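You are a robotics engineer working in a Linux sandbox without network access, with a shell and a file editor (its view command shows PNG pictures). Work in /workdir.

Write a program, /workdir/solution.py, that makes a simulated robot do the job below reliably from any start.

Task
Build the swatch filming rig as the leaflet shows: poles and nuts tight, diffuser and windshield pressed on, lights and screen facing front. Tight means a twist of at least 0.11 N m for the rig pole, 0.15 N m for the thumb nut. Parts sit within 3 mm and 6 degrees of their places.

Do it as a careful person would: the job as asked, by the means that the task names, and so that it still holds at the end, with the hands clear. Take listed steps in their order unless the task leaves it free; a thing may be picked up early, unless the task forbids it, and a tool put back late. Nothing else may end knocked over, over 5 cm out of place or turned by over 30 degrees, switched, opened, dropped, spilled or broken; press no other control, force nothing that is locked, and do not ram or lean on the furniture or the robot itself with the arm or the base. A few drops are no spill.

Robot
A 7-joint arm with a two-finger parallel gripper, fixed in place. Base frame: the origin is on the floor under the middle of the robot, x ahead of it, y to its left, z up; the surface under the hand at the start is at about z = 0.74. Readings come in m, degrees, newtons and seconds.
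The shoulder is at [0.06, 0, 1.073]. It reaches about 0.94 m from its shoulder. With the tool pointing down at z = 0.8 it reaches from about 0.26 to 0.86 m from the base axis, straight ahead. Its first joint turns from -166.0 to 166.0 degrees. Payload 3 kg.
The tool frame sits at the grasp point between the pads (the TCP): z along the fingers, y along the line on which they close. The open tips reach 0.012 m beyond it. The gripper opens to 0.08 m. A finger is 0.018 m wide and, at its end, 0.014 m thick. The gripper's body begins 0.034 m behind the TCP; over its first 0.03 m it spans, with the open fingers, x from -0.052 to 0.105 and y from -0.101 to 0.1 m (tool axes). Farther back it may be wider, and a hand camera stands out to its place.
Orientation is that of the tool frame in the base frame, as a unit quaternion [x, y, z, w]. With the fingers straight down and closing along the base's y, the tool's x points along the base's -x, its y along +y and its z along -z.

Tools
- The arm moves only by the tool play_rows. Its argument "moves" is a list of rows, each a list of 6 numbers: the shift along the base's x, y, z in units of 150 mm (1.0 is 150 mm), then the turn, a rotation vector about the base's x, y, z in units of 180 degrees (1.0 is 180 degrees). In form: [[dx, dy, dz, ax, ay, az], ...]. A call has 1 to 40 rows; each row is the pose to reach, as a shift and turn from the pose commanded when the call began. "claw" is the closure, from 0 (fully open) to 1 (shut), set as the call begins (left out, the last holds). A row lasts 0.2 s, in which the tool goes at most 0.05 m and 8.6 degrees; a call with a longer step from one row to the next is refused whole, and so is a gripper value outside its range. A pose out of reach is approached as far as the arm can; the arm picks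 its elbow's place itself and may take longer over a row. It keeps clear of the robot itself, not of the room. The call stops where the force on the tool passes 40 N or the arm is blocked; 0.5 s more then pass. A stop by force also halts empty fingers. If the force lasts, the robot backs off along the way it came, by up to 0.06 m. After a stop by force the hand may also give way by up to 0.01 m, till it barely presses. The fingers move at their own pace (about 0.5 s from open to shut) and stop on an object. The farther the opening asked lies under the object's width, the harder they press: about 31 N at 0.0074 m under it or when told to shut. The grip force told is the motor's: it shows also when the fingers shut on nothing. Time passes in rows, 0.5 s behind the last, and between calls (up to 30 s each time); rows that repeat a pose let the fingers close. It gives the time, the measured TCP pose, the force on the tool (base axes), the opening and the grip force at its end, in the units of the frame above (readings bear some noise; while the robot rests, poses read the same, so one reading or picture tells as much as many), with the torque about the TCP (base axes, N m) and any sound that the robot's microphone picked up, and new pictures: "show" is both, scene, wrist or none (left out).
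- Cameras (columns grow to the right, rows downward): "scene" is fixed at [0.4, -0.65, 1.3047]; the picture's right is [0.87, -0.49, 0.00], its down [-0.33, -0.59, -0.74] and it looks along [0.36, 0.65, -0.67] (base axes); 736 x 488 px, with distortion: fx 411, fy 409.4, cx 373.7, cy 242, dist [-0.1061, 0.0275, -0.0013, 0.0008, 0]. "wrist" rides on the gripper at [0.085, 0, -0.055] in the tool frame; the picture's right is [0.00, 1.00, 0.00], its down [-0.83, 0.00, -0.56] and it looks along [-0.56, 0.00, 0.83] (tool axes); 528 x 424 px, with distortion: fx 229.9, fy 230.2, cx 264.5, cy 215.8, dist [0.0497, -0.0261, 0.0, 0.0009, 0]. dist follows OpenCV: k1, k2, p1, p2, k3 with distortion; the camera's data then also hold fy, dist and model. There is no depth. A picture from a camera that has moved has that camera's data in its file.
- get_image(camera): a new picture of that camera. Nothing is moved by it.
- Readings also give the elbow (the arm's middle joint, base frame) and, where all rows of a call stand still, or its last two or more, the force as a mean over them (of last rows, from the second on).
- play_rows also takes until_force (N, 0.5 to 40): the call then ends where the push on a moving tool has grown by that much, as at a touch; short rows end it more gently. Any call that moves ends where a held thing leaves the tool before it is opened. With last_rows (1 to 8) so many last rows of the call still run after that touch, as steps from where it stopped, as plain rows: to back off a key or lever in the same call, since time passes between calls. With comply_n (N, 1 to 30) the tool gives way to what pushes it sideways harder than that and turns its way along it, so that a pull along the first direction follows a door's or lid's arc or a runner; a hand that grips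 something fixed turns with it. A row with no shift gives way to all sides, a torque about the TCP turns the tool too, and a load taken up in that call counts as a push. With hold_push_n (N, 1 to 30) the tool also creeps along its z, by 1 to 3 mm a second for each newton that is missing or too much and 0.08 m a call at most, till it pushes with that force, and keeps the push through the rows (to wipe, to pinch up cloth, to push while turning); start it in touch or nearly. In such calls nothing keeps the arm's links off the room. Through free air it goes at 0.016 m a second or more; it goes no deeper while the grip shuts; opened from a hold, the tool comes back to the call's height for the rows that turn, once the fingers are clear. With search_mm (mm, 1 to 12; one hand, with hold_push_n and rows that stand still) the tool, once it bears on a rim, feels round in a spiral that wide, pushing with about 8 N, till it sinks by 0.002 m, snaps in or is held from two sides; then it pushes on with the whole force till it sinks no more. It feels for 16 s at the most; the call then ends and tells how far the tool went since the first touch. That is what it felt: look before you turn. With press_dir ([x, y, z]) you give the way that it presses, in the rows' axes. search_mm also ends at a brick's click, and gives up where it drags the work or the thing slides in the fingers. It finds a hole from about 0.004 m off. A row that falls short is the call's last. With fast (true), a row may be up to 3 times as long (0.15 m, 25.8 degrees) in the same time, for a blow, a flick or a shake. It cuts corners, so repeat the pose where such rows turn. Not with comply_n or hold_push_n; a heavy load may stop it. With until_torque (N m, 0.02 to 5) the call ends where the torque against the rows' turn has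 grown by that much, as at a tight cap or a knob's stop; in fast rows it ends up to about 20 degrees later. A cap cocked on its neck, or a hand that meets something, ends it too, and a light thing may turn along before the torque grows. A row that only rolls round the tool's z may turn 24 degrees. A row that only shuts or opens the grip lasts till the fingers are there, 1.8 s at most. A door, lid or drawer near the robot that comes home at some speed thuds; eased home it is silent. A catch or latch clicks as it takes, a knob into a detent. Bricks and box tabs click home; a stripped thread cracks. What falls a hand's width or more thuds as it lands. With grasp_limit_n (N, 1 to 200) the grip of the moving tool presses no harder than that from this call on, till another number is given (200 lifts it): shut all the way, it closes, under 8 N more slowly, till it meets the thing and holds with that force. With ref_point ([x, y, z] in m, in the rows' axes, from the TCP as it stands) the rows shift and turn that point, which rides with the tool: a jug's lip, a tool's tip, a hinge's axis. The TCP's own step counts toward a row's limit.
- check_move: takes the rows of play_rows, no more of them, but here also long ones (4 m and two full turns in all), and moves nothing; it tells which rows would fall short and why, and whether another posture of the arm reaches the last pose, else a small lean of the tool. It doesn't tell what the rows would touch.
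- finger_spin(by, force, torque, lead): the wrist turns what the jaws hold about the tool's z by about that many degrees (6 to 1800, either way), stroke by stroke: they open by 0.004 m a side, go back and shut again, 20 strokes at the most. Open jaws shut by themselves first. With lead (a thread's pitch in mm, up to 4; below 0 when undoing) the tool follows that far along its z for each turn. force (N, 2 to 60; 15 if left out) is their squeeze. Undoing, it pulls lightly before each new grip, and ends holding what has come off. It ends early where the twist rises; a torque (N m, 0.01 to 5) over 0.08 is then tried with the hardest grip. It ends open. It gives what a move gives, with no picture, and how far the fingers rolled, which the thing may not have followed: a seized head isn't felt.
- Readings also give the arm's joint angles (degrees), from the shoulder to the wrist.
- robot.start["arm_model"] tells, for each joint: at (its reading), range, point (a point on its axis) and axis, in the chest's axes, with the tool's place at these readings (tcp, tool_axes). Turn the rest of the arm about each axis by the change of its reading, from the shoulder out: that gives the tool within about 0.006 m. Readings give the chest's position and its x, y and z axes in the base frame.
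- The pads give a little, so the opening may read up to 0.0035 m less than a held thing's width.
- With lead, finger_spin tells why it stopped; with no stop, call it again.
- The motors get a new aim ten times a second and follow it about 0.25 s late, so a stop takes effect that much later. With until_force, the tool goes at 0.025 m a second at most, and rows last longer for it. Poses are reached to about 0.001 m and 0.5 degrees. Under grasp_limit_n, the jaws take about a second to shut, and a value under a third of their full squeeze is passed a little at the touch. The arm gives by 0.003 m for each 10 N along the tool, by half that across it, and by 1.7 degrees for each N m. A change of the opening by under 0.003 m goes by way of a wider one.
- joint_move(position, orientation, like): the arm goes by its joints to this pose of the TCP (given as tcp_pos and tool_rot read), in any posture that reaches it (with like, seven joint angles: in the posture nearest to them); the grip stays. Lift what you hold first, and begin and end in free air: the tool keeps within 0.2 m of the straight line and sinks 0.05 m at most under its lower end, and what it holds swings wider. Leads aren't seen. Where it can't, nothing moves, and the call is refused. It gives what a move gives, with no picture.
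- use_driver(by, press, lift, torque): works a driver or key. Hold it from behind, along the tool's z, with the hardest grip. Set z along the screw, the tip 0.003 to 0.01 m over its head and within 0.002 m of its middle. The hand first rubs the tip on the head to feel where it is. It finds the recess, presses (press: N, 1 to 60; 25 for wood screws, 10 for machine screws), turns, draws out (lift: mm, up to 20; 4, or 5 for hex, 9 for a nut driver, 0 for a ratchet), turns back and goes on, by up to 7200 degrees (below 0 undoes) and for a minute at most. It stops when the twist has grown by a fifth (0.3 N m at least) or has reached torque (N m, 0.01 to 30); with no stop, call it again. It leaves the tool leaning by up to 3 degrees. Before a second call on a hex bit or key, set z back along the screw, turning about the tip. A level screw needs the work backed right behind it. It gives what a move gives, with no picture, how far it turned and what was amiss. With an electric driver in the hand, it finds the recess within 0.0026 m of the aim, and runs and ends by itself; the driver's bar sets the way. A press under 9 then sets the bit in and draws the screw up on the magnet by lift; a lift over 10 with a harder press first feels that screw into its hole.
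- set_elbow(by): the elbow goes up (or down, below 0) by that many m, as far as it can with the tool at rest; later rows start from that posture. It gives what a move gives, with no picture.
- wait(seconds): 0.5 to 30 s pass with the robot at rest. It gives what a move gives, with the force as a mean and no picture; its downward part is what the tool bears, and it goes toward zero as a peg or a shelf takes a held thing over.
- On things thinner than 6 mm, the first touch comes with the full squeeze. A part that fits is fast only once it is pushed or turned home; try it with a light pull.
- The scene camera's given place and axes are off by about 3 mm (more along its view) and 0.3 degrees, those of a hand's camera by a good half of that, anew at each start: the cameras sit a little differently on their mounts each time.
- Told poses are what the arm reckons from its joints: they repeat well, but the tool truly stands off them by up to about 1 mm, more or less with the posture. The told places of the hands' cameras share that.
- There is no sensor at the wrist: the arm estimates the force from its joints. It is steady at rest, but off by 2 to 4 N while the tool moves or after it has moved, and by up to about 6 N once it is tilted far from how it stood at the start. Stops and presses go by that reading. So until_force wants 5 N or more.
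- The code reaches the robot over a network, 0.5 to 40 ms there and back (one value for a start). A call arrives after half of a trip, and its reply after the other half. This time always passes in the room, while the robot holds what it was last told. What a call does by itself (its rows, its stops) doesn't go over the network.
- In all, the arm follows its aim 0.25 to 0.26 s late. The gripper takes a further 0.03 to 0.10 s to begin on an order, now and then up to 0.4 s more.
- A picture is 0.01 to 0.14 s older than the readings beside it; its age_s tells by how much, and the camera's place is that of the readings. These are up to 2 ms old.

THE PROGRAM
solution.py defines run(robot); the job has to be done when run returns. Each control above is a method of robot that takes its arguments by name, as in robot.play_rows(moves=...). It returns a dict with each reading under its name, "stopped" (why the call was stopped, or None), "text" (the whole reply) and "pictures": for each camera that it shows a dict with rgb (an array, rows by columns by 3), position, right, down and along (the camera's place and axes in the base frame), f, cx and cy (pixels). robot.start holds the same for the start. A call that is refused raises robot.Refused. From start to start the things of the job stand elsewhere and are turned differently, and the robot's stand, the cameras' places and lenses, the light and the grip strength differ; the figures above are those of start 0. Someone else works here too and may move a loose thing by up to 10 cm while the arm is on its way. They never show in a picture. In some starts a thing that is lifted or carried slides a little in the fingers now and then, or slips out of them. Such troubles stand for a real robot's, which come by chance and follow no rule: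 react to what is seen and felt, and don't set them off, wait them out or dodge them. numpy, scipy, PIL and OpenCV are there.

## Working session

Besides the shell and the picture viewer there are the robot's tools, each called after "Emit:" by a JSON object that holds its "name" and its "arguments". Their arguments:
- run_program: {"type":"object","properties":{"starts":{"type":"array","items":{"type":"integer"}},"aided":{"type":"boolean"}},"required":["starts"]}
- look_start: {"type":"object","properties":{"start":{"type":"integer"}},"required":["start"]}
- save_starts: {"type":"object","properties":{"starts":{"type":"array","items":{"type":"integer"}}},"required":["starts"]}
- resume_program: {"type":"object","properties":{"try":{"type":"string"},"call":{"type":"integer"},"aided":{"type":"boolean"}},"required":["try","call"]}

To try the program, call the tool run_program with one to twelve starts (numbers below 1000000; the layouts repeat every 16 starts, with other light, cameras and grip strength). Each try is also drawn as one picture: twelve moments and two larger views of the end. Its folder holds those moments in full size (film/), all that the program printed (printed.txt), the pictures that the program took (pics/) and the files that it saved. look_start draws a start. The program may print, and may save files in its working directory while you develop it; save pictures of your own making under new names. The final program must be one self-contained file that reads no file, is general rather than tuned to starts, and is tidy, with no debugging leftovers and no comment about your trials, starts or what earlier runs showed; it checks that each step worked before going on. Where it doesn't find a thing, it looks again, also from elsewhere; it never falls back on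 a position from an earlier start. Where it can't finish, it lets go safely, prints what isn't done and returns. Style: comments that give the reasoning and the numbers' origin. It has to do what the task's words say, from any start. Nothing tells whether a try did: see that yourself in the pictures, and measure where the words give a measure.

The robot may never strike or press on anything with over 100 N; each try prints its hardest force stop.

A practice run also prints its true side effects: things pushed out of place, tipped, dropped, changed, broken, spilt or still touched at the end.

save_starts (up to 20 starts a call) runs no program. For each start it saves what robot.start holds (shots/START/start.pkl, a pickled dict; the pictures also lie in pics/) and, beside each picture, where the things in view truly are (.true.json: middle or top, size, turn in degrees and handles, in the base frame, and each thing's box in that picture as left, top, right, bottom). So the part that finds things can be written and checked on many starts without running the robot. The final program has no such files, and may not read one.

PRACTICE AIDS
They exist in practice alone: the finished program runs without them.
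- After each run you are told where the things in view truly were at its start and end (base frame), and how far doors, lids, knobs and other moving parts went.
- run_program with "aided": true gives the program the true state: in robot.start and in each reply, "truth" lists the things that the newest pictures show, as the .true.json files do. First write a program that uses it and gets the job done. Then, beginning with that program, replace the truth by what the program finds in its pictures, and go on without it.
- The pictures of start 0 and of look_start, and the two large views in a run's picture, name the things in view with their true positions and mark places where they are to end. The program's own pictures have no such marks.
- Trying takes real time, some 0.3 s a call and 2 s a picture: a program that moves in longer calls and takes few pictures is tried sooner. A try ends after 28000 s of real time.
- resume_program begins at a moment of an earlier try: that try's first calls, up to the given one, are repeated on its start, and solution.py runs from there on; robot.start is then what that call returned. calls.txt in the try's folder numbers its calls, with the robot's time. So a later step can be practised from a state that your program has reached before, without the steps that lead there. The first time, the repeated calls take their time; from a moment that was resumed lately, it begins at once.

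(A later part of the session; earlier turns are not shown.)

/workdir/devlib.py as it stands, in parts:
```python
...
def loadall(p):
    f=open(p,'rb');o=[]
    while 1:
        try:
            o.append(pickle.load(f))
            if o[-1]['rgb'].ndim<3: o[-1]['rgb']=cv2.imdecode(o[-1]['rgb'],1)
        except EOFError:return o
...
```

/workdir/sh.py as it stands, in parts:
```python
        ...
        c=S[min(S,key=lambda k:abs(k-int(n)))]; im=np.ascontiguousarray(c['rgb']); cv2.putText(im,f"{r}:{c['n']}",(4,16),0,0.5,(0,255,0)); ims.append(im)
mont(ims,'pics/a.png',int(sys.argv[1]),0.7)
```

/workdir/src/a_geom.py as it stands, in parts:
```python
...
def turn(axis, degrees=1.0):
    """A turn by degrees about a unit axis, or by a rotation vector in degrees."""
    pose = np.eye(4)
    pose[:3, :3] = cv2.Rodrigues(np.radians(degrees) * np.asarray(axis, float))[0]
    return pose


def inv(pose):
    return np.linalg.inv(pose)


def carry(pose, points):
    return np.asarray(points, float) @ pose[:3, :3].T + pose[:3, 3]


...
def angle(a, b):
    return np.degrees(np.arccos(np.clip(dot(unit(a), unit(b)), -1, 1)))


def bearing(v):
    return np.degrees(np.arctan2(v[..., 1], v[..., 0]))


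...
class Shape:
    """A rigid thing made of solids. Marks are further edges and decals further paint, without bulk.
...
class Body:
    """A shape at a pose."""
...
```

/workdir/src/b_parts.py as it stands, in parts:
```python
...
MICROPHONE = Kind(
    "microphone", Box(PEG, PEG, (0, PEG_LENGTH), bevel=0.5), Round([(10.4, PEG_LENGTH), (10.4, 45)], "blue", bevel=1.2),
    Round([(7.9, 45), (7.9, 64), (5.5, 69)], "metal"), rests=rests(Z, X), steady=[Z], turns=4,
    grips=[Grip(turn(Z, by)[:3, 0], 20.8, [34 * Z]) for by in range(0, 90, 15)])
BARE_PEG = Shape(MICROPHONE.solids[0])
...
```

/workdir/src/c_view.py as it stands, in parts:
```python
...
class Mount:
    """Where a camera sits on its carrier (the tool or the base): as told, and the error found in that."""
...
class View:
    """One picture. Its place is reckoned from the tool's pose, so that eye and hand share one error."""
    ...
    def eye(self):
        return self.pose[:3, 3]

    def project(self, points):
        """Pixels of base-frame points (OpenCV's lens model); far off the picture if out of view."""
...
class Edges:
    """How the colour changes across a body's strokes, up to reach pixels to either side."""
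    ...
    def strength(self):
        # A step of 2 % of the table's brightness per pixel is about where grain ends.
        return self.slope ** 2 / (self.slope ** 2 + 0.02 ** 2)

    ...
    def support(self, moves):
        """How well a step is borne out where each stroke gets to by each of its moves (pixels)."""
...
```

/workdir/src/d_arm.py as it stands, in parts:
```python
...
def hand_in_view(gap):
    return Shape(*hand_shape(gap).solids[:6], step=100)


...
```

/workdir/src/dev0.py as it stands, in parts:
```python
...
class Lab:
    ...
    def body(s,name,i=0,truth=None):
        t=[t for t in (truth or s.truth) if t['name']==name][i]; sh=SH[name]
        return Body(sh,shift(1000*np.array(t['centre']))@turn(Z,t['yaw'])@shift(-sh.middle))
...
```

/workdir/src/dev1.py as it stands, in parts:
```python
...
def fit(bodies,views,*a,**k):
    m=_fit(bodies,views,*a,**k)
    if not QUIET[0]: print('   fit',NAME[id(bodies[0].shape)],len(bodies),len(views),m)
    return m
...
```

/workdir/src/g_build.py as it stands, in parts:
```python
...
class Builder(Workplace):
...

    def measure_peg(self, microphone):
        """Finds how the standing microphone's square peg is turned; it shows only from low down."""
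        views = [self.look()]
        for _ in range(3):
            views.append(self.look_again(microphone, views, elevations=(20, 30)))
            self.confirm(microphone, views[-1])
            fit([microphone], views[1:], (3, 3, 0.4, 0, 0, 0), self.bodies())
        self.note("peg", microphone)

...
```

```bash
cd /workdir && cat src/c_view.py src/f_find.py; cat ed.py lg.sh p2.sh v1.py
```

```text
# ----------------------------------------------------------------------------- pictures

class Mount:
    """Where a camera sits on its carrier (the tool or the base): as told, and the error found in that."""

    def __init__(self, picture, carrier):
        told = shift(1000 * np.asarray(picture["position"]))
        axes = np.array([picture[name] for name in ("right", "down", "along")], float).T
        told[:3, :3] = Rotation.from_matrix(axes).as_matrix()
        self.told, self.error = inv(carrier) @ told, np.eye(4)


class View:
    """One picture. Its place is reckoned from the tool's pose, so that eye and hand share one error."""

    def __init__(self, picture, mount, carrier, covers=()):
        self.mount, self.carrier, self.covers = mount, carrier, list(covers)
        self.focal = np.array([picture["f"], picture.get("fy", picture["f"])])
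        self.centre = np.array([picture["cx"], picture["cy"]])
        self.dist = picture.get("dist", np.zeros(5))
        rgb = np.asarray(picture["rgb"], np.float32)
        self.size = np.array(rgb.shape[1::-1])
        few = cv2.blur(rgb, (5, 5))[:2 * len(rgb) // 3:4, ::4].reshape(-1, 3)
        level = few.min(1)
        self.rgb = rgb / np.median(few[level >= np.percentile(level, 70)], 0)

    def tone(self):
        smooth = cv2.GaussianBlur(self.rgb, None, 0.9) + 0.03
        return np.log(np.dstack([smooth.mean(2), smooth[..., :2] / smooth[..., 1:]]))

    def unhidden(self):
        """An image that is 0 at the picture's border and where the hand is in the way, else 1."""
        return np.pad(1 - self.silhouette(self.covers)[2:-2, 2:-2], 2)

    def silhouette(self, bodies):
        pixels = np.mgrid[1:self.size[0]:3, 1:self.size[1]:3].T.astype(np.float32)
        rays = cv2.undistortPoints((pixels.reshape(-1, 1, 2) - self.centre) / self.focal, np.eye(3), np.array(self.dist))
        far = carry(self.pose, 3000 * np.c_[rays[:, 0], np.ones(len(rays))]).reshape(*pixels.shape[:2], 3)
        hit = sum((body.blocks(self.eye, far, 2) for body in bodies), np.zeros(pixels.shape[:2])) > 0
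        return cv2.resize(hit.astype(np.float32), self.size)

    @property
    def pose(self):
        return self.carrier @ self.mount.told @ self.mount.error

    @property
    def eye(self):
        return self.pose[:3, 3]

    def project(self, points):
        """Pixels of base-frame points (OpenCV's lens model); far off the picture if out of view."""
        local = carry(inv(self.pose), points)
        depth = np.maximum(local[..., 2], 1e-3)
        x, y = np.clip(local[..., 0] / depth, -9, 9), np.clip(local[..., 1] / depth, -9, 9)
        k1, k2, p1, p2, k3 = self.dist
        r = x * x + y * y
        gain = 1 + r * (k1 + r * (k2 + r * k3))
        bent = np.stack([x * gain + 2 * p1 * x * y + p2 * (r + 2 * x * x),
                         y * gain + 2 * p2 * x * y + p1 * (r + 2 * y * y)], -1)
        return np.where(r[..., None] < 2.6, bent * self.focal + self.centre, -999).astype(np.float32)

    def sees(self, points, others=(), margin=3):
        pixels = self.project(points)
        seen = ((pixels > margin) & (pixels < self.size - 1 - margin)).all(-1)
        for body in [*self.covers, *others]:
            if seen.any():
                seen[seen] = ~body.blocks(self.eye, points[seen] + 3 * unit(self.eye - points[seen]), 1.2)
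        return seen

    def sample(self, points, image):
        return read_off(image, self.project(points))


def read_off(image, pixels):
    values = cv2.remap(image, pixels.reshape(len(pixels), -1, 2), None, cv2.INTER_LINEAR,
                       borderMode=cv2.BORDER_REPLICATE)
    return values.reshape(pixels.shape[:-1] + image.shape[2:])


class Edges:
    """How the colour changes across a body's strokes, up to reach pixels to either side."""

    STEP = 0.5

    def __init__(self, body, views, others, reach):
        self.offsets = np.arange(-reach, reach + 0.01, self.STEP)
        columns = []
        for index, view in enumerate(views):
            points, across, fade, outer = body.shape.outline(carry(inv(body.pose), view.eye))
            points, across = carry(body.pose, points), across @ body.pose[:3, :3].T
            seen = view.sees(points, [other for other in others if other is not body]).all(1)
            if seen.any():
                points, across = points[seen], across[seen]
                pixel = 1 / np.maximum(norm(view.project(points + across) - view.project(points)).mean(1), 0.05)
                line = points[:, :, None] + across[:, :, None] * np.outer(pixel, self.offsets)[:, None, :, None]
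                columns.append((points.mean(1), unit(across.mean(1)), outer[seen], pixel,
                                np.full(len(points), index), view.sample(line, view.rgb).mean(1), fade[seen]))
        self.count = sum(len(column[0]) for column in columns)
        if self.count:
            self.points, self.across, self.outer, self.pixel, self.view, colours, fade = (
                np.concatenate(column) for column in zip(*columns))
            slope = ndimage.gaussian_filter1d(colours, 0.6 / self.STEP, 1, order=1, mode="nearest")
            steep = norm(slope) / np.sqrt(3)
            least = steep * np.where(fade.any(1), 0.1, 1)[:, None]
            self.slope = np.clip(dot(slope, fade[:, None]), least, steep) / self.STEP

    def strength(self):
        # A step of 2 % of the table's brightness per pixel is about where grain ends.
        return self.slope ** 2 / (self.slope ** 2 + 0.02 ** 2)

    def nearest(self, width):
        """Offset (pixels) and strength of the likeliest step within about width of each stroke."""
        before, here, after = self.slope[:, :-2], self.slope[:, 1:-1], self.slope[:, 2:]
        likely = here * ((here >= before) & (here > after)) * np.exp(-0.5 * (self.offsets[1:-1] / width) ** 2)
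        best = (np.arange(self.count), likely.argmax(1))
        bend = np.maximum(2 * here[best] - before[best] - after[best], 1e-9)
        between = np.clip((after[best] - before[best]) / (2 * bend), -0.5, 0.5)
        return self.offsets[1:-1][best[1]] + between * self.STEP, self.strength()[:, 1:-1][best] * (likely[best] > 0)

    def support(self, moves):
        """How well a step is borne out where each stroke gets to by each of its moves (pixels)."""
        leading = self.slope / (ndimage.maximum_filter1d(self.slope, 13, 1) + 1e-9)
        peaks = self.strength() * np.sqrt(leading) * (self.slope == ndimage.maximum_filter1d(self.slope, 3, 1))
        # A pixel's doubt in the picture, and 0.7 mm in the model.
        doubt = 0.7 + (0.7 / self.pixel[:, None]) ** 2
        near = np.max([np.roll(peaks, lag, 1) * np.exp(-0.5 * (lag * self.STEP) ** 2 / doubt) for lag in range(-6, 7)], 0)
        index = np.rint((moves - self.offsets[0]) / self.STEP).astype(int) + 1
        return np.take_along_axis(np.pad(near, ((0, 0), (1, 1))), np.clip(index, 0, len(self.offsets) + 1), 1)

    def levers(self, about, axes=np.eye(3)):
        """Pixels that each stroke moves per mm of shift and per degree of turn about a point."""
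        spin = np.radians(np.cross(self.points - about, self.across))
        return np.hstack([self.across @ axes, spin @ axes]) / self.pixel[:, None]

    def pulls(self, width):
        """Offsets with their weights for least squares."""
        offset, strength = self.nearest(width)
        return offset, strength * np.where(self.outer, 1, 0.2) / (1 + (2 * offset / width) ** 2) ** 2 / 0.4 ** 2


def fit(bodies, views, slack, others=(), axes=np.eye(3), about=None, widths=(4, 2.5, 1.5, 1.2, 1.0)):
    """Moves bodies as one onto their edges; returns how far they went.

    slack says how far they may be off. Both are 3 shifts and 3 turns along the given axes.
    """
    about = np.mean([body.middle for body in bodies], 0) if about is None else about
    prior = np.diag(1 / np.maximum(np.array(slack, float), 1e-3) ** 2)
    starts, moved = [body.pose for body in bodies], np.zeros(6)
    for width in widths:
        normal, pull = prior.copy(), -prior @ moved
        for view in views:
            sums = np.zeros((6, 7))
            for body in bodies:
                edges = Edges(body, [view], [*bodies, *others], np.ceil(2 * width) + 2)
                if edges.count:
                    offset, weight = edges.pulls(width)
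                    levers = edges.levers(about + axes @ moved[:3], axes)
                    sums += levers.T * weight @ np.c_[levers, offset]
            # However many edges a picture has, it tells no more than is known of its camera's pose.
            doubt = np.repeat([0.15 + norm(view.eye - about) / 1000, 0.07], 3) ** 2
            sums = np.linalg.solve(np.eye(6) + sums[:, :6] * doubt, sums)
            normal, pull = normal + sums[:, :6], pull + sums[:, 6]
        moved += np.linalg.solve(normal, pull)
        for body, start in zip(bodies, starts):
            body.pose = nudged(start, axes @ moved[:3], axes @ moved[3:], about)
    return moved


def calibrate(bodies, views, widths=(5, 3, 2, 1.5, 1.0, 1.0)):
    """Corrects the camera's mount, in place, so that resting bodies agree between the views."""
    mount = views[0].mount.error
    for width in widths:
        size = 6 + 6 * len(bodies)
        stiffness = 1 / np.array([2, 2, 3, 0.2, 0.2, 0.2] + [50, 50, 0.5, 0.1, 0.1, 20] * len(bodies)) ** 2
        moved = np.zeros(size)
        moved[:6] = np.r_[mount[:3, 3], rotvec(mount)]
        normal, pull = np.diag(stiffness), np.zeros(size)
        for k, body in enumerate(bodies, 1):
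            moved[6 * k + 2:6 * k + 5] = body.pose[2, 3] - TABLE, *np.degrees(np.cross(Z, body.pose[:3, 2]))[:2]
            for view in views:
                edges = Edges(body, [view], bodies, np.ceil(2 * width) + 2)
                if edges.count:
                    offset, weight = edges.pulls(width)
                    levers = np.zeros((edges.count, size))
                    levers[:, :6] = -edges.levers(view.eye, view.pose[:3, :3])
                    levers[:, 6 * k:6 * k + 6] = edges.levers(body.middle)
                    normal += levers.T * weight @ levers
                    pull += levers.T @ (weight * offset)
        step = np.linalg.solve(normal, pull - stiffness * moved).reshape(-1, 2, 3)
        mount[:] = mount @ shift(step[0, 0]) @ turn(step[0, 1])
        for body, (offset, rotation) in zip(bodies, step[1:]):
            body.pose = nudged(body.pose, offset, rotation, body.middle)


# ----------------------------------------------------------------------------- finding things

CELL = 5.0
STAND = 270.0               # how far the robot's own dark stand reaches
# Ratings under which a thing counts as gone, and from which as seen and as seen for sure.
GONE, SEEN, SURE = 0.2, 0.36, 0.5


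def likeness(tone, *paints):
    misfit = np.min([dot(off, off) for off in ((tone - PAINTS[paint][0]) / PAINTS[paint][1] for paint in paints)], 0)
    return (1 / (1 + misfit ** 3)).astype(np.float32)


def rate(body, views, others, shifts=np.zeros((1, 3))):
    """From 0 to 1, how well the pictures show a body's edges and paints if it is moved by each shift."""
    others = [other for other in others if other is not body]
    edges = Edges(body, views, others, 6 + np.ceil(norm(shifts).max() / 2))
    if not edges.count:
        return np.zeros(len(shifts))
    weight = np.where(edges.outer, 1, 0.3)
    sharp = weight @ edges.support(edges.across @ shifts.T / edges.pixel[:, None]) / (weight.sum() + 2)
    shape, alike = body.shape, [np.zeros((2, len(shifts)))]
    some = np.flatnonzero(shape.paints)[:150]
    for view in views:
        eye = carry(inv(body.pose), view.eye)
        seen = some[dot(shape.normals[some], unit(eye - shape.points[some])) > 0.35]
        points = carry(body.pose, shape.points[seen] - 0.5 * shape.normals[seen])
        shown = ~shape.blocks(eye, shape.points[seen], -0.3) & view.sees(points, others)
        alike += [likeness(view.sample(points[shown & (shape.paints[seen] == paint), None] + shifts, view.tone), paint)
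                  for paint in set(shape.paints[seen[shown]])]
    return sharp * np.sqrt(np.concatenate(alike).mean(0))


def yaw_sector(kind, up):
    """The turn about the vertical after which a resting part looks the same again; 0 if it is round."""
    alike = sum(dot(pose[:3, :3] @ up, up) > 0.999 for pose in kind.alike)
    return 360 / alike if alike < ROUND else 0


def best_views(body, views, others, count):
    """The views that show most of a body, and from as many sides as may be."""
    points = body.points[:20]
    sights = np.array([view.eye - body.middle for view in views])
    worth = np.array([view.sees(points, others).mean() * view.focal[0] for view in views]) / (norm(sights) + 150)
    chosen = []
    while len(chosen) < count and worth.max() > 0:
        chosen.append(views[worth.argmax()])
        worth *= np.minimum(norm(unit(sights) - unit(sights[worth.argmax()])) / 0.5, 1)
    return chosen


class Search:
    """Looks for parts on a stretch of the table, in several pictures at once."""

    def __init__(self, views, centre, reach, borders=()):
        self.views, self.borders, self.grid = views, borders, table_grid(centre, reach)
        self.painted = functools.cache(
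            lambda view, paints: np.dstack([likeness(view.tone, *paints) * view.unhidden, view.unhidden]))

    def spots(self, part, others):
        """Yields places where the pictures agree on a patch of a part's paint, of about its size."""
        height = np.median(part.points[np.isin(part.shape.paints, part.shape.sought), 2]) - TABLE
        points, size = self.grid + height * Z, min(part.shape.radius, 60)
        alike, shown = sum(view.sample(points, self.painted(view, part.shape.sought)) for view in self.views).T
        allowed = within(self.borders, points, 10) & (norm(points[..., :2]) > STAND)
        share = (alike / (shown + 0.7)).T ** 2 * allowed
        for other in others:
            near = norm(points - other.middle) < other.shape.radius + 8
            share[near] *= other.distance(points[near]) > 8
        patch = ndimage.gaussian_filter(share, size / 3 / CELL) - ndimage.gaussian_filter(share, 1.5 * size / CELL)
        patch *= allowed
        enough = max(patch.max() / 6, 0.003)
        while patch.max() > enough:
            spot = points[np.unravel_index(patch.argmax(), patch.shape)]
            yield spot * (X + Y)
            patch[norm(points - spot) < max(0.7 * part.shape.radius, 28)] = 0

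    def guess(self, shapes, pose, others):
        """The turn and shift of a pose in which the shapes' outlines hold most of their paint, and its score."""
        part = Body(shapes[0], pose)
        step = max(part.shape.radius / 9, 4)
        shifts = step * np.mgrid[-5:6, -5:6, :1].reshape(3, -1).T
        poses = np.array([nudged(pose, 0, yaw * Z, part.middle)
                          for yaw in spread(0, yaw_sector(part.shape, pose[2, :3]), 12)[:-1]])
        views, scores = best_views(part, self.views, others, 6), []
        for shape in shapes:
            points, a, b = shape.edges[:3, ::len(shape.edges[0]) // 40 + 1, 1]
            probes = np.r_[points + 1.2 * step * unit(a + b), (shape.points + 1.2 * step * shape.normals)[:24],
                           (shape.points - 1.5 * shape.normals)[:40]]
            sums = np.zeros((len(shifts), len(poses), 2, 2))
            for view in views:
                eyes = carry_each(inv(poses), view.eye[None]).transpose(0, 2, 1)
                inside, hidden = (one.blocks(eyes, 2 * probes - eyes, 0) for one in (shape, part.shape))
                sides = np.stack([inside, ~inside], 1) & ((shape is part.shape) | ~hidden[:, None])
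                moves = view.project(part.middle + shifts) - view.project(part.middle)
                pixels = view.project(carry_each(poses, probes).transpose(0, 2, 1)) + moves[:, None, None]
                sums += sides.astype(np.float32) @ read_off(self.painted(view, shape.sought), pixels)
            scores.append(sums[..., 0] / (sums[..., 1] + 20) @ [1, -1])
        by, which = np.unravel_index(np.argmax(np.mean(scores, 0)), scores[0].shape)
        return np.mean(scores, 0).max(), shift(shifts[by]) @ poses[which]

    def find(self, kind, others):
        """The best sighting of a part that is none of the others: its rating, the part and any holder."""
        best, found = 0.0, []
        for rest in kind.rests:
            # Once it is seen for sure, the other ways of resting need only be tried on that spot.
            sure, shapes = best > SURE, [kind] + [rest.holder] * bool(rest.holder)
            pose = kind.resting(rest.up, rest.height)
            spots = [found[0].middle * (X + Y)] if sure else itertools.islice(self.spots(Body(kind, pose), others), 30)
            for some in itertools.batched(spots, 10):
                guesses = [self.guess(shapes, shift(spot) @ pose, others) for spot in some]
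                guesses = [guess for guess in guesses if not overlaps(Body(kind, guess[1]), others, 0.25)]
                for _, guess in sorted(guesses, key=lambda guess: -guess[0])[:2]:
                    bodies = [Body(shape, guess) for shape in shapes]
                    rating = settle(bodies, best_views(bodies[0], self.views, others, 5), others)
                    if rating > best + 0.03 * sure and not overlaps(bodies[0], others, 0.1):
                        best, found = rating, bodies
                if best > SURE:
                    break
        return best, found


def table_grid(centre, reach):
    steps = np.arange(-reach, reach + 1, CELL)
    return np.dstack(np.meshgrid(centre[0] + steps, centre[1] + steps, [TABLE], indexing="ij"))


def within(borders, points, margin):
    return np.all([points @ normal < offset - margin for normal, offset in [*borders, (-Z, 0)]], 0)


def overlaps(part, others, share):
    points = part.points[:100]
    return any((other.distance(points) < -0.5).mean() > share for other in others
               if norm(other.middle - part.middle) < other.shape.radius + part.shape.radius)


def settle(bodies, views, others, reach=12):
    """Brings a resting part (with its holder) to the shift and turn that rate best; returns the rating."""
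    part, kind = bodies[0], bodies[0].shape
    sector = yaw_sector(kind, part.pose[2, :3])
    step = min(350 / kind.radius, 12)
    yaws = [end + by * step for end in (0, 180)[:1 + (sector == 360)] for by in range(-2, 3)] if sector else [0]
    shifts = np.mgrid[-reach:reach + 1:2, -reach:reach + 1:2, :1].reshape(3, -1).T
    turned = [nudged(part.pose, 0, yaw * Z, part.middle) for yaw in yaws]
    ratings = np.array([sum(rate(Body(body.shape, pose), views, others, shifts) for body in bodies) for pose in turned])
    which, by = np.unravel_index(ratings.argmax(), ratings.shape)
    for body in bodies:
        body.pose = shift(shifts[by]) @ turned[which]
    fit(bodies, views, (3, 3, 0.3, 0, 0, 8 * bool(sector)), others, widths=(2, 1.5, 1.2))
    return np.mean([rate(body, views, [*others, *bodies]) for body in bodies])


def table_borders(views, leaflet, foot):
    """The table's edges as (outward normal, offset): the straight lines beyond which it is darker."""
    levels = [np.where(view.unhidden > view.silhouette([leaflet]) + 0.5, view.tone[..., 0], np.nan) for view in views]
    standing = np.r_[foot.points, leaflet.points]

    def border(yaw):
        out, along = turn(Z, bearing(leaflet.pose[:3, 0]) + yaw)[:3, :2].T
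        offsets, sideways = (standing @ out).max() + np.arange(0, 500, CELL), foot.middle @ along + spread(-500, 500, 20)
        lines = TABLE * Z + offsets[:, None, None] * out + sideways[:, None] * along
        level = np.array([view.sample(lines, image) for view, image in zip(views, levels)])
        drop = level[:, :-4] - level[:, 4:]
        share = (drop > 0.12).sum((0, 2)) / (np.isfinite(drop).sum((0, 2)) + 10)
        return share.max(), out, offsets[share.argmax() + 2]

    frames = [[border(askew + side) for side in range(0, 360, 90)] for askew in range(-20, 21)]
    best = max(frames, key=lambda frame: sum(share for share, *_ in frame))
    return [(out, offset) for share, out, offset in best if share > 0.45]


def other_things(views, bodies, borders):
    """Points in whatever else stands on the table: where no picture sees through to a plain surface."""
    def busy(view):
        steps = cv2.morphologyEx(view.tone, cv2.MORPH_GRADIENT, np.ones((3, 3)))
        marked = (steps[..., 0] > 0.2) | (norm(view.tone[..., 1:]) > 0.14)
        known = view.silhouette(bodies)
        return np.dstack([cv2.morphologyEx(marked * (1 - known), cv2.MORPH_CLOSE, np.ones((13, 13))), 1 - known])

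    grid = table_grid((400, 0), 1000)[::2, ::2]
    on_table = within(borders, grid, 30)
    images = [busy(view) * view.unhidden[..., None] for view in views]
    known = KDTree(np.concatenate([body.points for body in bodies]))
    # What stands on the table is unbroken from there up, so each level is sought over the last.
    filled, found = on_table, []
    for height in range(12, 320, 14):
        points = grid + height * Z
        taken, shown = np.moveaxis(sum(view.sample(points, image) for view, image in zip(views, images)), 2, 0)
        filled = on_table & ndimage.binary_dilation(filled) & (taken > 0.7 * shown + 0.6)
        filled[filled] = known.query(points[filled], distance_upper_bound=20)[0] > 15
        found.append(grid[filled] + (height + 7) * Z)
    return np.concatenate(found)
def sub(p,*pairs):
    p='/workdir/src/'+p+'.py'; s=open(p).read()
    for a,b in zip(pairs[::2],pairs[1::2]):
        if isinstance(a,tuple):
            i=s.index(a[0]); j=s.index(a[1],i) if a[1] else len(s); s=s[:i]+b+s[j:]
        else:
            assert s.count(a)==1,(p,a,s.count(a)); s=s.replace(a,b)
    open(p,'w').write(s)
# usage: lg.sh run_start from to [grep]
sed -n "/${2:-.}/,/${3:-ZZZ}/p" runs/$(echo $1 | sed 's/_/_start/')/printed.txt | grep -v '^  File\|^    [a-z~^ ]\|^ *$' | grep -E "${4:-.}" | sed 's/  */ /g; s/ sd .*//; s/t: [0-9.]* | p: [^|]*| //; s/F: [^|]*| mean force/mF/; s/stopped in row/row/; s/FORCE ro/FORCE/; s/array//; s/\(gap [0-9]*\..\)[0-9]*/\1/' | cut -c1-${5:-170}
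export OMP_NUM_THREADS=1 OPENBLAS_NUM_THREADS=1; python3 $1 $2 > o1.txt 2>&1 & python3 $1 $3 > o2.txt 2>&1; wait; cat o1.txt o2.txt
from u0 import *
for i in map(int,sys.argv[1:]):
    K=Kinematics(pickle.load(open(f'shots/{i}/start.pkl','rb'))); B=world(i); bo=W2[i][1]; cl=np.zeros((0,3))
    if os.path.exists(f'/tmp/found{i+16}.pkl'):
        F,bo,cl=pickle.load(open(f'/tmp/found{i+16}.pkl','rb')); B=[b for b in B if b.shape is not LEAFLET]+[Body(LEAFLET,p) for n,p in F if n=='LEAFLET']
        cl=cl[KDTree(np.concatenate([b.points for b in B])).query(cl)[0]>2500]
    foot=[b for b in B if b.shape is FOOT][0]; out=f'{i}: studs {[round(norm((carry(foot.pose,(x,30,0))-K.shoulder)[:2])) for x in (-95,95)]} '; t=time.time()
    for s in STEPS:
        goal=foot.pose@s.seat; out+=' '+s.name.split()[-1][:4]
        for k in range(4):
            part,p=min([(b,plan_transfer(r,b,goal,bool(s.torque))) for b in B if b.shape is s.kind and not hasattr(b,'done') for r in [Room(K,[o for o in B if o is not b],bo,cl)]],key=lambda o:o[1].cost)
            out+=' %.1f'%p.cost+'r'*int(p.grasp is not None and not np.allclose(p.grasp,p.tool))
            if p.way is not None and np.isfinite(p.cost): part.pose=shift(p.way-5*unit(p.way))@part.pose; out+='S%.0f'%norm(p.way); continue
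            if p.target is None or np.isinf(p.cost): break
            part.pose=p.target; out+='>'
        if s.torque:
            r=Room(K,[o for o in B if o is not part],bo,cl); T=np.array([goal@turn(Z,y)@p.grasp for y in range(0,360,10)]); q,e=K.inverse(T); c=r.clearance(T,q,opening(p.width))
            if c.min()<10 or np.median(e)<.6: out+='(sweep %.0f %d ease %.1f)'%(c.min(),(c<5).sum(),np.median(e))
        part.pose=goal; part.done=1
    print(out,'%.0fs'%(time.time()-t),flush=True)
```

```bash
cd /workdir && sed -n 1,40p src/a_geom.py; grep -nE '^(def|class) |^    def |^[A-Z_]+ =' src/a_geom.py | sed -n 1,80p; cat u0.py w3.py
```

```text
import functools
import itertools
from collections import namedtuple

import cv2
import numpy as np
from scipy import ndimage
from scipy.spatial import KDTree
from scipy.spatial.transform import Rotation

# Lengths are in mm and angles in degrees, poses are 4 x 4 matrices in the base frame.
TABLE = 740.0
X, Y, Z = np.eye(3)


class Trouble(Exception):
    """A step did not work; the message says what was seen or felt."""


# ----------------------------------------------------------------------------- poses

def unit(v):
    return v / np.maximum(np.linalg.norm(v, axis=-1, keepdims=True), 1e-9)


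def norm(v):
    return np.linalg.norm(v, axis=-1)


def dot(a, b):
    return (a * b).sum(-1)


def shift(*offset):
    pose = np.eye(4)
    pose[:3, 3] = np.ravel(offset)
    return pose


def turn(axis, degrees=1.0):
12:TABLE = 740.0
16:class Trouble(Exception):
22:def unit(v):
26:def norm(v):
30:def dot(a, b):
34:def shift(*offset):
40:def turn(axis, degrees=1.0):
47:def inv(pose):
51:def carry(pose, points):
55:def carry_each(poses, points):
60:def rotvec(pose):
64:def difference(a, b):
69:def nudged(pose, offset, rotation, about=None):
74:def angle(a, b):
78:def bearing(v):
82:def wrap(degrees):
86:def spread(low, high, step):
94:STROKE = 4
98:PAINTS = {"dark": ((-2.0, 0.02, 0.02), (1.45, 0.2, 0.25)), "metal": ((-0.6, -0.02, -0.025), (0.4, 0.06, 0.06)),
107:FADES = {"dark": (1, 1, 1), "cream": (-1, -1, -1), "red": (-4, 2, 2), "pink": (-3, 3, 0), "blue": (6, 0, -6),
111:def strokes(count):
116:def slab(origin, ray, low, high):
123:def outside(excess):
128:class Box:
131:    def __init__(self, x, y, z, paint=None, bevel=0.8):
137:    def edges(self):
146:    def flanks(self, eye):
149:    def skin(self, step):
157:    def distance(self, points):
160:    def blocks(self, eye, rays, grow):
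165:class Round:
168:    def __init__(self, profile, paint=None, at=(0, 0), bore=0.0, bevel=0.4):
176:    def spokes(turns):
179:    def edges(self):
186:    def flanks(self, eye):
198:    def skin(self, step):
211:    def distance(self, points):
218:    def blocks(self, eye, rays, grow):
240:def rim(width, depth, at):
248:class Shape:
254:    def __init__(self, *solids, marks=(), decals=(), creases=True, sought=(), step=4.0):
280:    def distance(self, points):
283:    def blocks(self, eye, points, grow):
287:    def outline(self, eye):
308:class Body:
311:    def __init__(self, shape, pose):
315:    def middle(self):
319:    def points(self):
322:    def distance(self, points):
325:    def blocks(self, eye, points, grow):
from devlib import *; import time,os
from mont import mont,up
PARTS=['a_geom','b_parts','c_view','d_arm','e_plan']+(['f_find'] if os.path.exists('src/f_find.py') else [])
G=load(*PARTS); globals().update(G)
np.set_printoptions(precision=2,suppress=True,linewidth=200)
KINDS={k.name:k for k in G.values() if isinstance(k,Kind)}
SHAPES={n:k for n,k in G.items() if isinstance(k,Shape) and n.isupper()}
NAME={id(k):n for n,k in SHAPES.items()}
W2=pickle.load(open('worlds2.pkl','rb'))
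def world(i): return [Body(SHAPES[n],p) for n,p in W2[i%16][0]]
def survey(st,cal=True):
    S=loadall(SURV[st]); V=[]; m=None
    for c in S:
        if c['tag']=='scene': v=View(c,Mount(c,np.eye(4)),np.eye(4))
        else:
            T=told_pose(dict(tcp_pos=c['tcp'],tool_rot=c['rot'])); m=m or Mount(c,T); v=View(c,m,T,[Body(hand_in_view(80),T)])
        v.tag=c['tag']; v.truth=c['truth']; V.append(v)
    if cal:
        p=f'/tmp/mount{st}.npy'
        if os.path.exists(p): m.error[:]=np.load(p)
        else: calibrate([b for b in world(st) if b.shape is FOOT],[v for v in V if v.tag in('high','low')]); np.save(p,m.error)
    return V
def build_views(run):
    out=[]
    for c in loadall(f'runs/{run.replace("_","_start")}/shots.pkl'):
        m=Mount(c,c['tool']); m.told=c['mount']
        cov=[Body(hand_in_view(round(c['gap'])),c['tool'])]+([Body(SHAPES[c['held'][0]],c['tool']@c['held'][1])] if c['held'] else [])
        v=View(c,m,c['tool'],cov); v.n=c['n']; v.truth=c['truth']; v.bodies=[Body(SHAPES[n],p) for n,p in c['bodies']]; v.held=c['held'] and cov[1]; out.append(v)
    return out
def face(v,pose,o,ex,ey,xr,yr,s=6,grid=10,gamma=.6):
    A,B=np.meshgrid(np.arange(xr[0],xr[1],1/s),np.arange(yr[1],yr[0],-1/s))
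    P=carry(pose,np.array(o)+A[...,None]*ex+B[...,None]*ey)
    im=(np.clip(cv2.remap(v.rgb,v.project(P),None,cv2.INTER_CUBIC)*.85,0,1)**gamma*255).astype(np.uint8)
    for x in range(int(np.ceil(xr[0]/grid))*grid,xr[1],grid):
        for y in range(int(np.ceil(yr[0]/grid))*grid,yr[1],grid): cv2.drawMarker(im,(int((x-xr[0])*s),int((yr[1]-y)*s)),(0,255,0),0,4)
        cv2.putText(im,str(x),(int((x-xr[0])*s)-8,12),0,0.35,(0,255,255))
    for y in range(int(np.ceil(yr[0]/grid))*grid,yr[1],grid): cv2.putText(im,str(y),(0,int((yr[1]-y)*s)+4),0,0.35,(0,255,255))
    return im
def plan_view(B,bo=(),cl=np.zeros((0,3)),c=None,half=560,s=0.6,label=''):
    c=[b for b in B if b.shape is FOOT][0].middle if c is None else c; n=int(2*half*s); im=np.full((n,n,3),255,np.uint8)
    def px(P): return np.c_[(c[1]-P[:,1]+half)*s,(c[0]-P[:,0]+half)*s].astype(int)
    def put(P,f):
        P=P[np.argsort(P[:,2])]
        for p,z in zip(px(P),P[:,2]): cv2.circle(im,(int(p[0]),int(p[1])),1,f(min((z-740)/160,1)),-1)
    put(np.concatenate([b.points for b in B]),lambda h:(int(170-170*h),int(170-170*h),int(170+85*h)))
    put(cl,lambda h:(255,int(200-200*h),0)); put(np.array([[60,0,900.]]),lambda h:(0,160,0))
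    for nn,o in bo:
        p=px(np.array([nn*o+k*2000*np.cross(Z,nn) for k in(-1,1)])); cv2.line(im,tuple(map(int,p[0])),tuple(map(int,p[1])),(0,160,0))
    cv2.putText(im,label,(4,16),0,.6,(0,0,0)); return im
def state(p):
    d=pickle.load(open('runs/'+p.replace('_','_start').replace(':','/state')+'.pkl','rb')); e=lambda x:Body(SHAPES[x[0]],x[1])
    K=Kinematics.__new__(Kinematics); K.__dict__=d['kin']
    return [e(x) for x in [*d['rig'].values(),*d['loose'],*d['fix']]],d['borders'],d['clutter'],K
from u0 import *
PG=Shape(Box(PEG,PEG,(0,7),bevel=0.5))
for r in sys.argv[1:]:
    S=loadall(f'runs/{r.replace("_","_start")}/shots.pkl'); V=build_views(r)
    for l in open(f'runs/{r.replace("_","_start")}/printed.txt'):
      if l.startswith('   peg'):
        n=int(l.split()[1]); k=[v.n for v in V].index(n); W=V[k-2:k+1]; true=float(l.split()[3])
        mic=[b for b in W[-1].bodies if b.shape is MICROPHONE][0]; fit([mic],W,(3,3,.4,0,0,0),W[-1].bodies)
        sc=[]
        for yaw in range(0,90,2):
            e=Edges(Body(PG,shift(mic.pose[:3,3])@turn(Z,true-44+yaw)),W,[],4)
            m=e.points[:,2]-mic.pose[2,3]; c=len(e.offsets)//2
            st=e.strength()[:,c]; su=e.support(np.zeros((e.count,1)))[:,0]; vert=(m>1)&(m<6); bot=m<1
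            sc.append([st[vert].mean(),su[vert].mean(),st[bot].mean(),su[bot].mean(),su[m<6].mean(),st[m<6].mean()])
        sc=ndimage.gaussian_filter1d(np.array(sc),1.5,0,mode='wrap')
        print(r,n,sc.argmax(0)*2-44,(100*sc[::3,4]).round().astype(int))
```

```bash
cd /workdir && ls runs | tail -12; ls runs/025_start35 runs/025_start35/film; sh lg.sh 025_35 "" "" "" 220 | tail -32; tail -14 runs/025_start35/calls.txt | cut -c1-260
```

```text
019_start41
019_start46
020_start27
020_start31
020_start34
020_start35
021_start13
021_start41
022_start34
023_start34
024_start34
025_start35
runs/025_start35:
calls.txt
film
film.png
pics
printed.txt
shots.pkl
solution.py
state49.pkl

runs/025_start35/film:
00_0s.png
01_7s.png
02_21s.png
03_26s.png
04_43s.png
05_48s.png
06_63s.png
07_68s.png
08_108s.png
09_128s.png
10_143s.png
11_149s.png
mount [ 2.24 0.65 -2.95] [-0.19 0.13 0.11] 2204 49 21:28:15
 pick rig foot 49 cost 2.6 tilt 0 gap 80 [ 0. 79. 19.] [ -7. 18. -0. 160. -0. 2. 74.] [ 7.82 -49.38 0. ] False
 confirm 52 *foot=65 nut=61
 fit FOOT 1 1 [ 0.45 -0.2 0.04 0. -0. 0.12]
 confirm 55 *foot=54 nut=61 nut=56
 fit FOOT 1 2 [-0.33 0.04 0.2 0. -0. 0.01]
 confirm 57
 fit FOOT 1 3 [-0.03 -0.01 0.05 0. -0. -0.01]
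 confirm 59
 fit FOOT 1 4 [-0.17 -0.26 -0.02 0. -0. -0.05]
X 0 [ 0.1 -1.5 -0.1] F: [0.4, -0.1, 1.8] | gap: 0.08 [0.427, -0.122, 0.756]
X 1 [ 0.8 -4. -0.1] F: [0.5, 1.0, 1.6] | gap: 0.08 [0.427, -0.122, 0.756]
X 2 [ 1. -5.5 -0.2] F: [0.7, 1.0, 1.6] | gap: 0.08 [0.427, -0.122, 0.756]
X 3 [ 0.6 -7.7 -0.1] F: [0.6, 1.4, 1.0] | gap: 0.08 [0.427, -0.122, 0.756]
X 4 [ 1.1 -9.1 -0.1] F: [-0.3, 4.0, 0.9] | gap: 0.08 [0.427, -0.122, 0.756]
X 5 [ 1.1 -9.2 -0.1] F: [-1.3, 9.1, 1.2] | gap: 0.08 [0.427, -0.122, 0.756]
X 6 [ 1.7 -11.4 0.3] F: [0.4, 9.5, -1.4] | gap: 0.08 [0.427, -0.124, 0.756]
X 7 [ 1.7 -13.3 0.4] F: [1.0, 12.5, 3.0] | gap: 0.08 [0.428, -0.126, 0.756]
X 8 [ 2.1 -15.4 0.9] F: [-0.9, 10.3, 3.6] | gap: 0.08 [0.428, -0.128, 0.756]
X 9 [ 2.5 -17.4 0.6] F: [-0.6, 6.4, 1.5] | gap: 0.08 [0.429, -0.13, 0.756]
 ! 81 play_rows F: [0.3, 1.8, 0.3] | gap: 0.08 | stops so far: 1, the hardest at 40 N | row 3: the force on the tool passed its limit at 40 N (the readings are from after the stop); the c
X 10 [ 2.5 -18.5 1. ] F: [0.3, 1.8, 0.3] | gap: 0.08 | stops so far: 1, the hardest at 40 N [0.429, -0.131, 0.756]
Traceback (most recent call last):
KeyboardInterrupt
69 142.9 s play_rows
70 142.9 s get_image
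71 143.9 s play_rows
72 143.9 s get_image
73 144.8 s play_rows
74 144.8 s get_image
75 145.7 s play_rows
76 145.7 s get_image
77 146.7 s play_rows
78 146.7 s get_image
79 147.6 s play_rows
80 147.6 s get_image
81 148.9 s play_rows
82 148.9 s get_image
```

```bash
cd /workdir && cat mont.py sh.py && cat > w4.py <<'E'
from u0 import *
import glob
ims=[]
for d in sorted(glob.glob('runs/0*/shots.pkl')):
    r=d.split('/')[1].replace('_start','_')
    if int(r[:3])<12: continue
    try: S=[c for c in loadall(d) if c.get('held') and c['held'][0]=='MICROPHONE']
    except Exception as e: print(r,e); continue
    for c in S[:3]:
        m=Mount(c,c['tool']); m.told=c['mount']; v=View(c,m,c['tool']); P=c['tool']@c['held'][1]
        x,y=v.project(carry(P,20*Z)).astype(int); im=cv2.resize(c['rgb'][y-45:y+45,x-35:x+35],None,fx=3,fy=3,interpolation=cv2.INTER_CUBIC)
        e=carry(inv(P),v.eye); cv2.putText(im,'%s:%d el%.0f'%(r,c['n'],90-angle(e,Z)),(2,14),0,.5,(0,255,0)); ims.append(im)
print(len(ims))
ims=ims[:18]; ims+= [ims[0]*0]*(-len(ims)%6)
cv2.imwrite('pics/a.png',np.vstack([np.hstack(ims[i:i+6]) for i in range(0,len(ims),6)])[...,::-1])
E
python3 w4.py
```

```text
import pickle,numpy as np,cv2,sys
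def mont(ims,out,cols=3,gamma=1.0):
    h=max(i.shape[0] for i in ims);w=max(i.shape[1] for i in ims)
    rows=-(-len(ims)//cols);W=np.zeros((rows*h,cols*w,3),np.uint8)
    for k,i in enumerate(ims): W[(k//cols)*h:(k//cols)*h+i.shape[0],(k%cols)*w:(k%cols)*w+i.shape[1]]=i
    W=(255*(W/255.)**gamma).astype(np.uint8)
    cv2.imwrite(out,W[...,::-1])
def up(i,f): return cv2.resize(np.ascontiguousarray(i),None,fx=f,fy=f,interpolation=cv2.INTER_CUBIC if f>1 else cv2.INTER_AREA)
from scipy.spatial.transform import Rotation as Rot
def proj(c,P):
    R=np.array([c['right'],c['down'],c['along']]);q=(P-c['position'])@R.T
    x=q[...,0]/q[...,2];y=q[...,1]/q[...,2];k1,k2,p1,p2,k3=c['dist'];r=x*x+y*y;g=1+r*(k1+r*(k2+r*k3))
    return np.stack([(x*g+2*p1*x*y+p2*(r+2*x*x))*c['f']+c['cx'],(y*g+p1*(r+2*y*y)+2*p2*x*y)*c['fy']+c['cy']],-1)
def ortho(c,o,ex,ey,xr,yr,s=5,grid=10):
    X,Y=np.meshgrid(np.arange(xr[0],xr[1],1/s),np.arange(yr[0],yr[1],1/s))
    P=np.array(o)+X[...,None]*np.array(ex)/1000+Y[...,None]*np.array(ey)/1000
    im=cv2.remap(c['rgb'],proj(c,P).astype(np.float32),None,cv2.INTER_CUBIC)
    for x in range(int(np.ceil(xr[0]/grid))*grid,xr[1],grid):
        for y in range(int(np.ceil(yr[0]/grid))*grid,yr[1],grid):
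            cv2.drawMarker(im,(int((x-xr[0])*s),int((y-yr[0])*s)),(0,255,0),0,5)
        cv2.putText(im,str(x),(int((x-xr[0])*s)-8,12),0,0.35,(0,255,255))
    for y in range(int(np.ceil(yr[0]/grid))*grid,yr[1],grid): cv2.putText(im,str(y),(0,int((y-yr[0])*s)+4),0,0.35,(0,255,255))
    return im
import sys,glob
from devlib import *; from mont import mont,up
ims=[]
for a in sys.argv[2:]:
    r,ns=a.split(':'); S={c['n']:c for c in loadall(glob.glob(f'runs/{r.replace("_","_start")}/shots.pkl')[0])}
    for n in ns.split(','):
        c=S[min(S,key=lambda k:abs(k-int(n)))]; im=np.ascontiguousarray(c['rgb']); cv2.putText(im,f"{r}:{c['n']}",(4,16),0,0.5,(0,255,0)); ims.append(im)
mont(ims,'pics/a.png',int(sys.argv[1]),0.7)
21
```

View /workdir/pics/a.png

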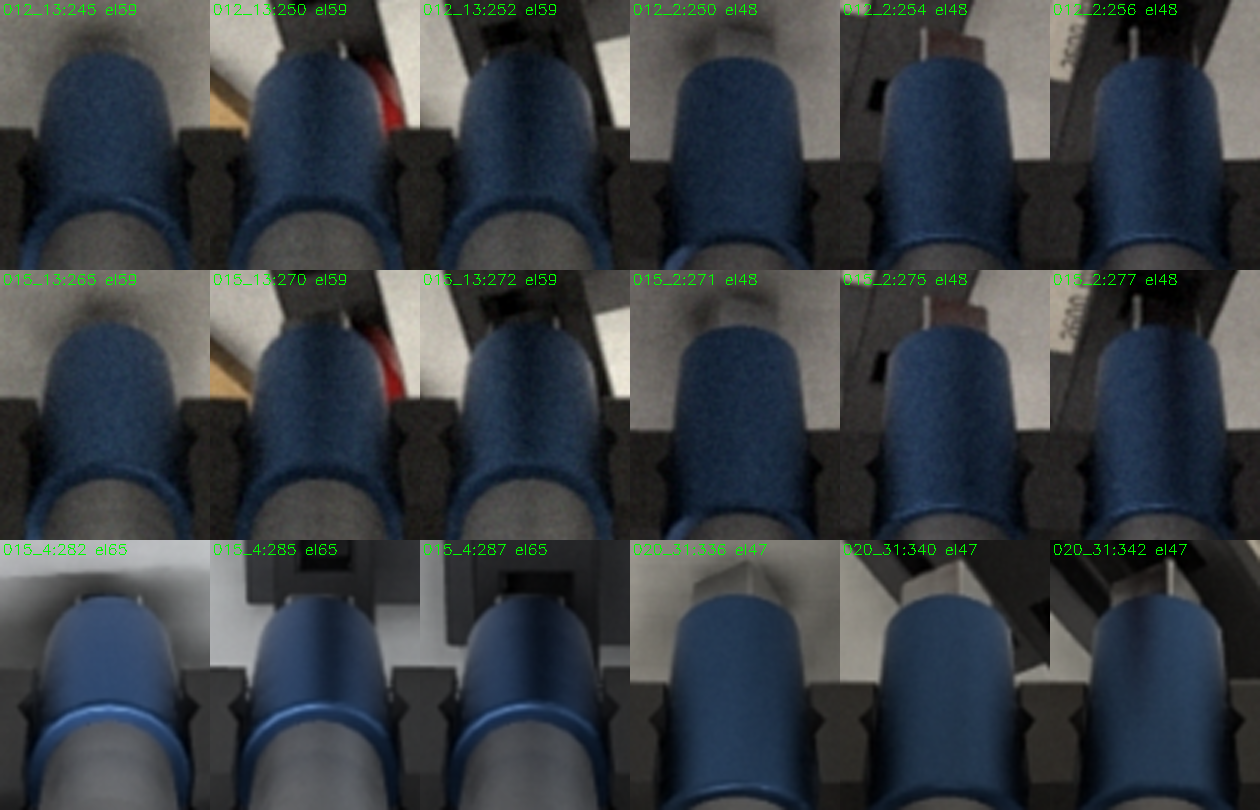

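```bash
cd /workdir && sed -n 128,147p src/a_geom.py; sed -n 284,306p src/a_geom.py; cat > w4.py <<'E'
from u0 import *
for r in '012_2 015_2 020_31 020_34 012_13 015_13 015_4'.split():
    S=[c for c in loadall(f'runs/{r.replace("_","_start")}/shots.pkl') if c.get('held') and c['held'][0]=='MICROPHONE']
    V=[]
    for c in S[:3]:
        m=Mount(c,c['tool']); m.told=c['mount']; v=View(c,m,np.eye(4),[Body(hand_in_view(round(c['gap'])),np.eye(4)),]); V.append(v)
    t=[t for t in S[2]['truth'] if t['name']=='microphone']; P=S[2]['tool']@S[2]['held'][1]
    err=(t[0]['yaw']-bearing(P[:3,0])+45)%90-45 if t else None
    H=S[0]['held'][1]; body=Body(Shape(*MICROPHONE.solids[1:]),H)
    mv=fit([body],V,(1,.5,1,.2,1,.2)); H=body.pose
    sc=[]
    for yaw in range(0,90,2):
        e=Edges(Body(BARE_PEG,H@turn(Z,yaw-44)),V,[body],4); c=len(e.offsets)//2
        su=e.support(np.zeros((e.count,1)))[:,0]; st=e.strength()[:,c]
        sc.append([su.mean(),st.mean(),np.sqrt(e.slope[:,c]).mean(),e.count])
    sc=ndimage.gaussian_filter1d(np.array(sc),1.5,0,mode='wrap')
    print(r,mv,'true',err,sc.argmax(0)[:3]*2-44,(100*sc[::3,0]).round().astype(int),sc[::8,3].round())
E
python3 w4.py
```

```text
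class Box:
    """A block; each extent is (low, high), or one number for a width about zero."""

    def __init__(self, x, y, z, paint=None, bevel=0.8):
        spans = [(-s / 2, s / 2) if np.isscalar(s) else sorted(s) for s in (x, y, z)]
        self.low, self.high = np.array(spans, float).T
        self.middle, self.half = (self.low + self.high) / 2, (self.high - self.low) / 2
        self.paint, self.bevel = paint, bevel

    def edges(self):
        """Yields strokes with the normals of the two faces that meet there."""
        for k in range(3):
            along, first, second = np.roll(np.eye(3), -k, 0)
            reach = self.half[k] - min(max(self.bevel, 1.5), self.half[k] / 2)
            run = (2 * strokes(int(np.clip(round(reach / 4.5), 1, 8))) - 1) * reach * along
            for a, b in itertools.product((first, -first), (second, -second)):
                yield self.middle + (a + b) * self.half + run, a, b

    def flanks(self, eye):
        return []
        """Whether the thing, grown by so much, stands between the eye and each point."""
        return np.any([solid.blocks(eye, points - eye, grow) for solid in self.solids], 0)

    def outline(self, eye):
        """The strokes seen from eye: points, direction across, fade, and which form the silhouette."""
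        points, a, b, bevel, fade = self.edges
        sight = unit(points - eye)
        facing_a, facing_b = -dot(a, sight).mean(1), -dot(b, sight).mean(1)
        outer = facing_a * facing_b < 0
        across = unit(np.cross(np.cross(a, b), sight))
        across *= np.where(dot(across, a + b).sum(1) < 0, -1, 1)[:, None, None]
        rounded = points + bevel * (np.where(outer[:, None, None], across, unit(a + b)) - a - b)
        keep = outer | (self.creases & (np.minimum(facing_a, facing_b) > 0.2))
        found = [(points[keep], rounded[keep], across[keep], fade[keep, 0], outer[keep])]
        for solid in self.solids:
            found += [(p, p, n, np.ones((len(p), 3)) * FADES.get(solid.paint, 0), np.ones(len(p), bool))
                      for p, n in solid.flanks(eye)]
        columns = [np.concatenate(column) for column in zip(*found)]
        seen = ~self.blocks(eye, columns[0], -0.6).any(1)
        points, rounded, across, fade, outer = (column[seen] for column in columns)
        before_itself = self.blocks(eye, 2 * (points + 1.5 * across) - eye, -0.1).any(1)
        return rounded, across, fade, outer & ~before_itself

012_2 [ 1.31 -0.17 -0.71  0.01  0.56 -0.  ] true -0.266464702828074 [-12 -14 -14] [35 33 33 39 50 60 59 53 50 44 44 47 41 29 30] [3. 6. 3. 3. 3. 3.]
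015_2 [ 1.08  0.32 -0.54  0.09  0.37 -0.  ] true -0.597825648588838 [ -6 -10 -14] [33 31 35 37 47 54 58 55 46 41 41 46 38 29 32] [3. 6. 3. 3. 3. 3.]
020_31 [ 0.37 -0.14 -0.25 -0.04  0.08 -0.  ] true 0.07769688605286262 [-12 -16   6] [53 53 66 79 85 87 86 86 81 77 75 65 53 51 57] [3. 3. 3. 5. 6. 3.]
020_34 [ 0.68 -0.36 -0.21  0.02  0.18 -0.  ] true -0.4498479756958318 [-8 -6 -6] [44 46 54 57 63 74 81 74 68 69 70 71 67 58 53] [3. 5. 6. 3. 3. 3.]Traceback (most recent call last):
  File "/workdir/w4.py", line 14, in <module>
    su=e.support(np.zeros((e.count,1)))[:,0]; st=e.strength()[:,c]
       ~~~~~~~~~^^^^^^^^^^^^^^^^^^^^^^^
  File "sol", line 598, in support
AttributeError: 'Edges' object has no attribute 'slope'
```

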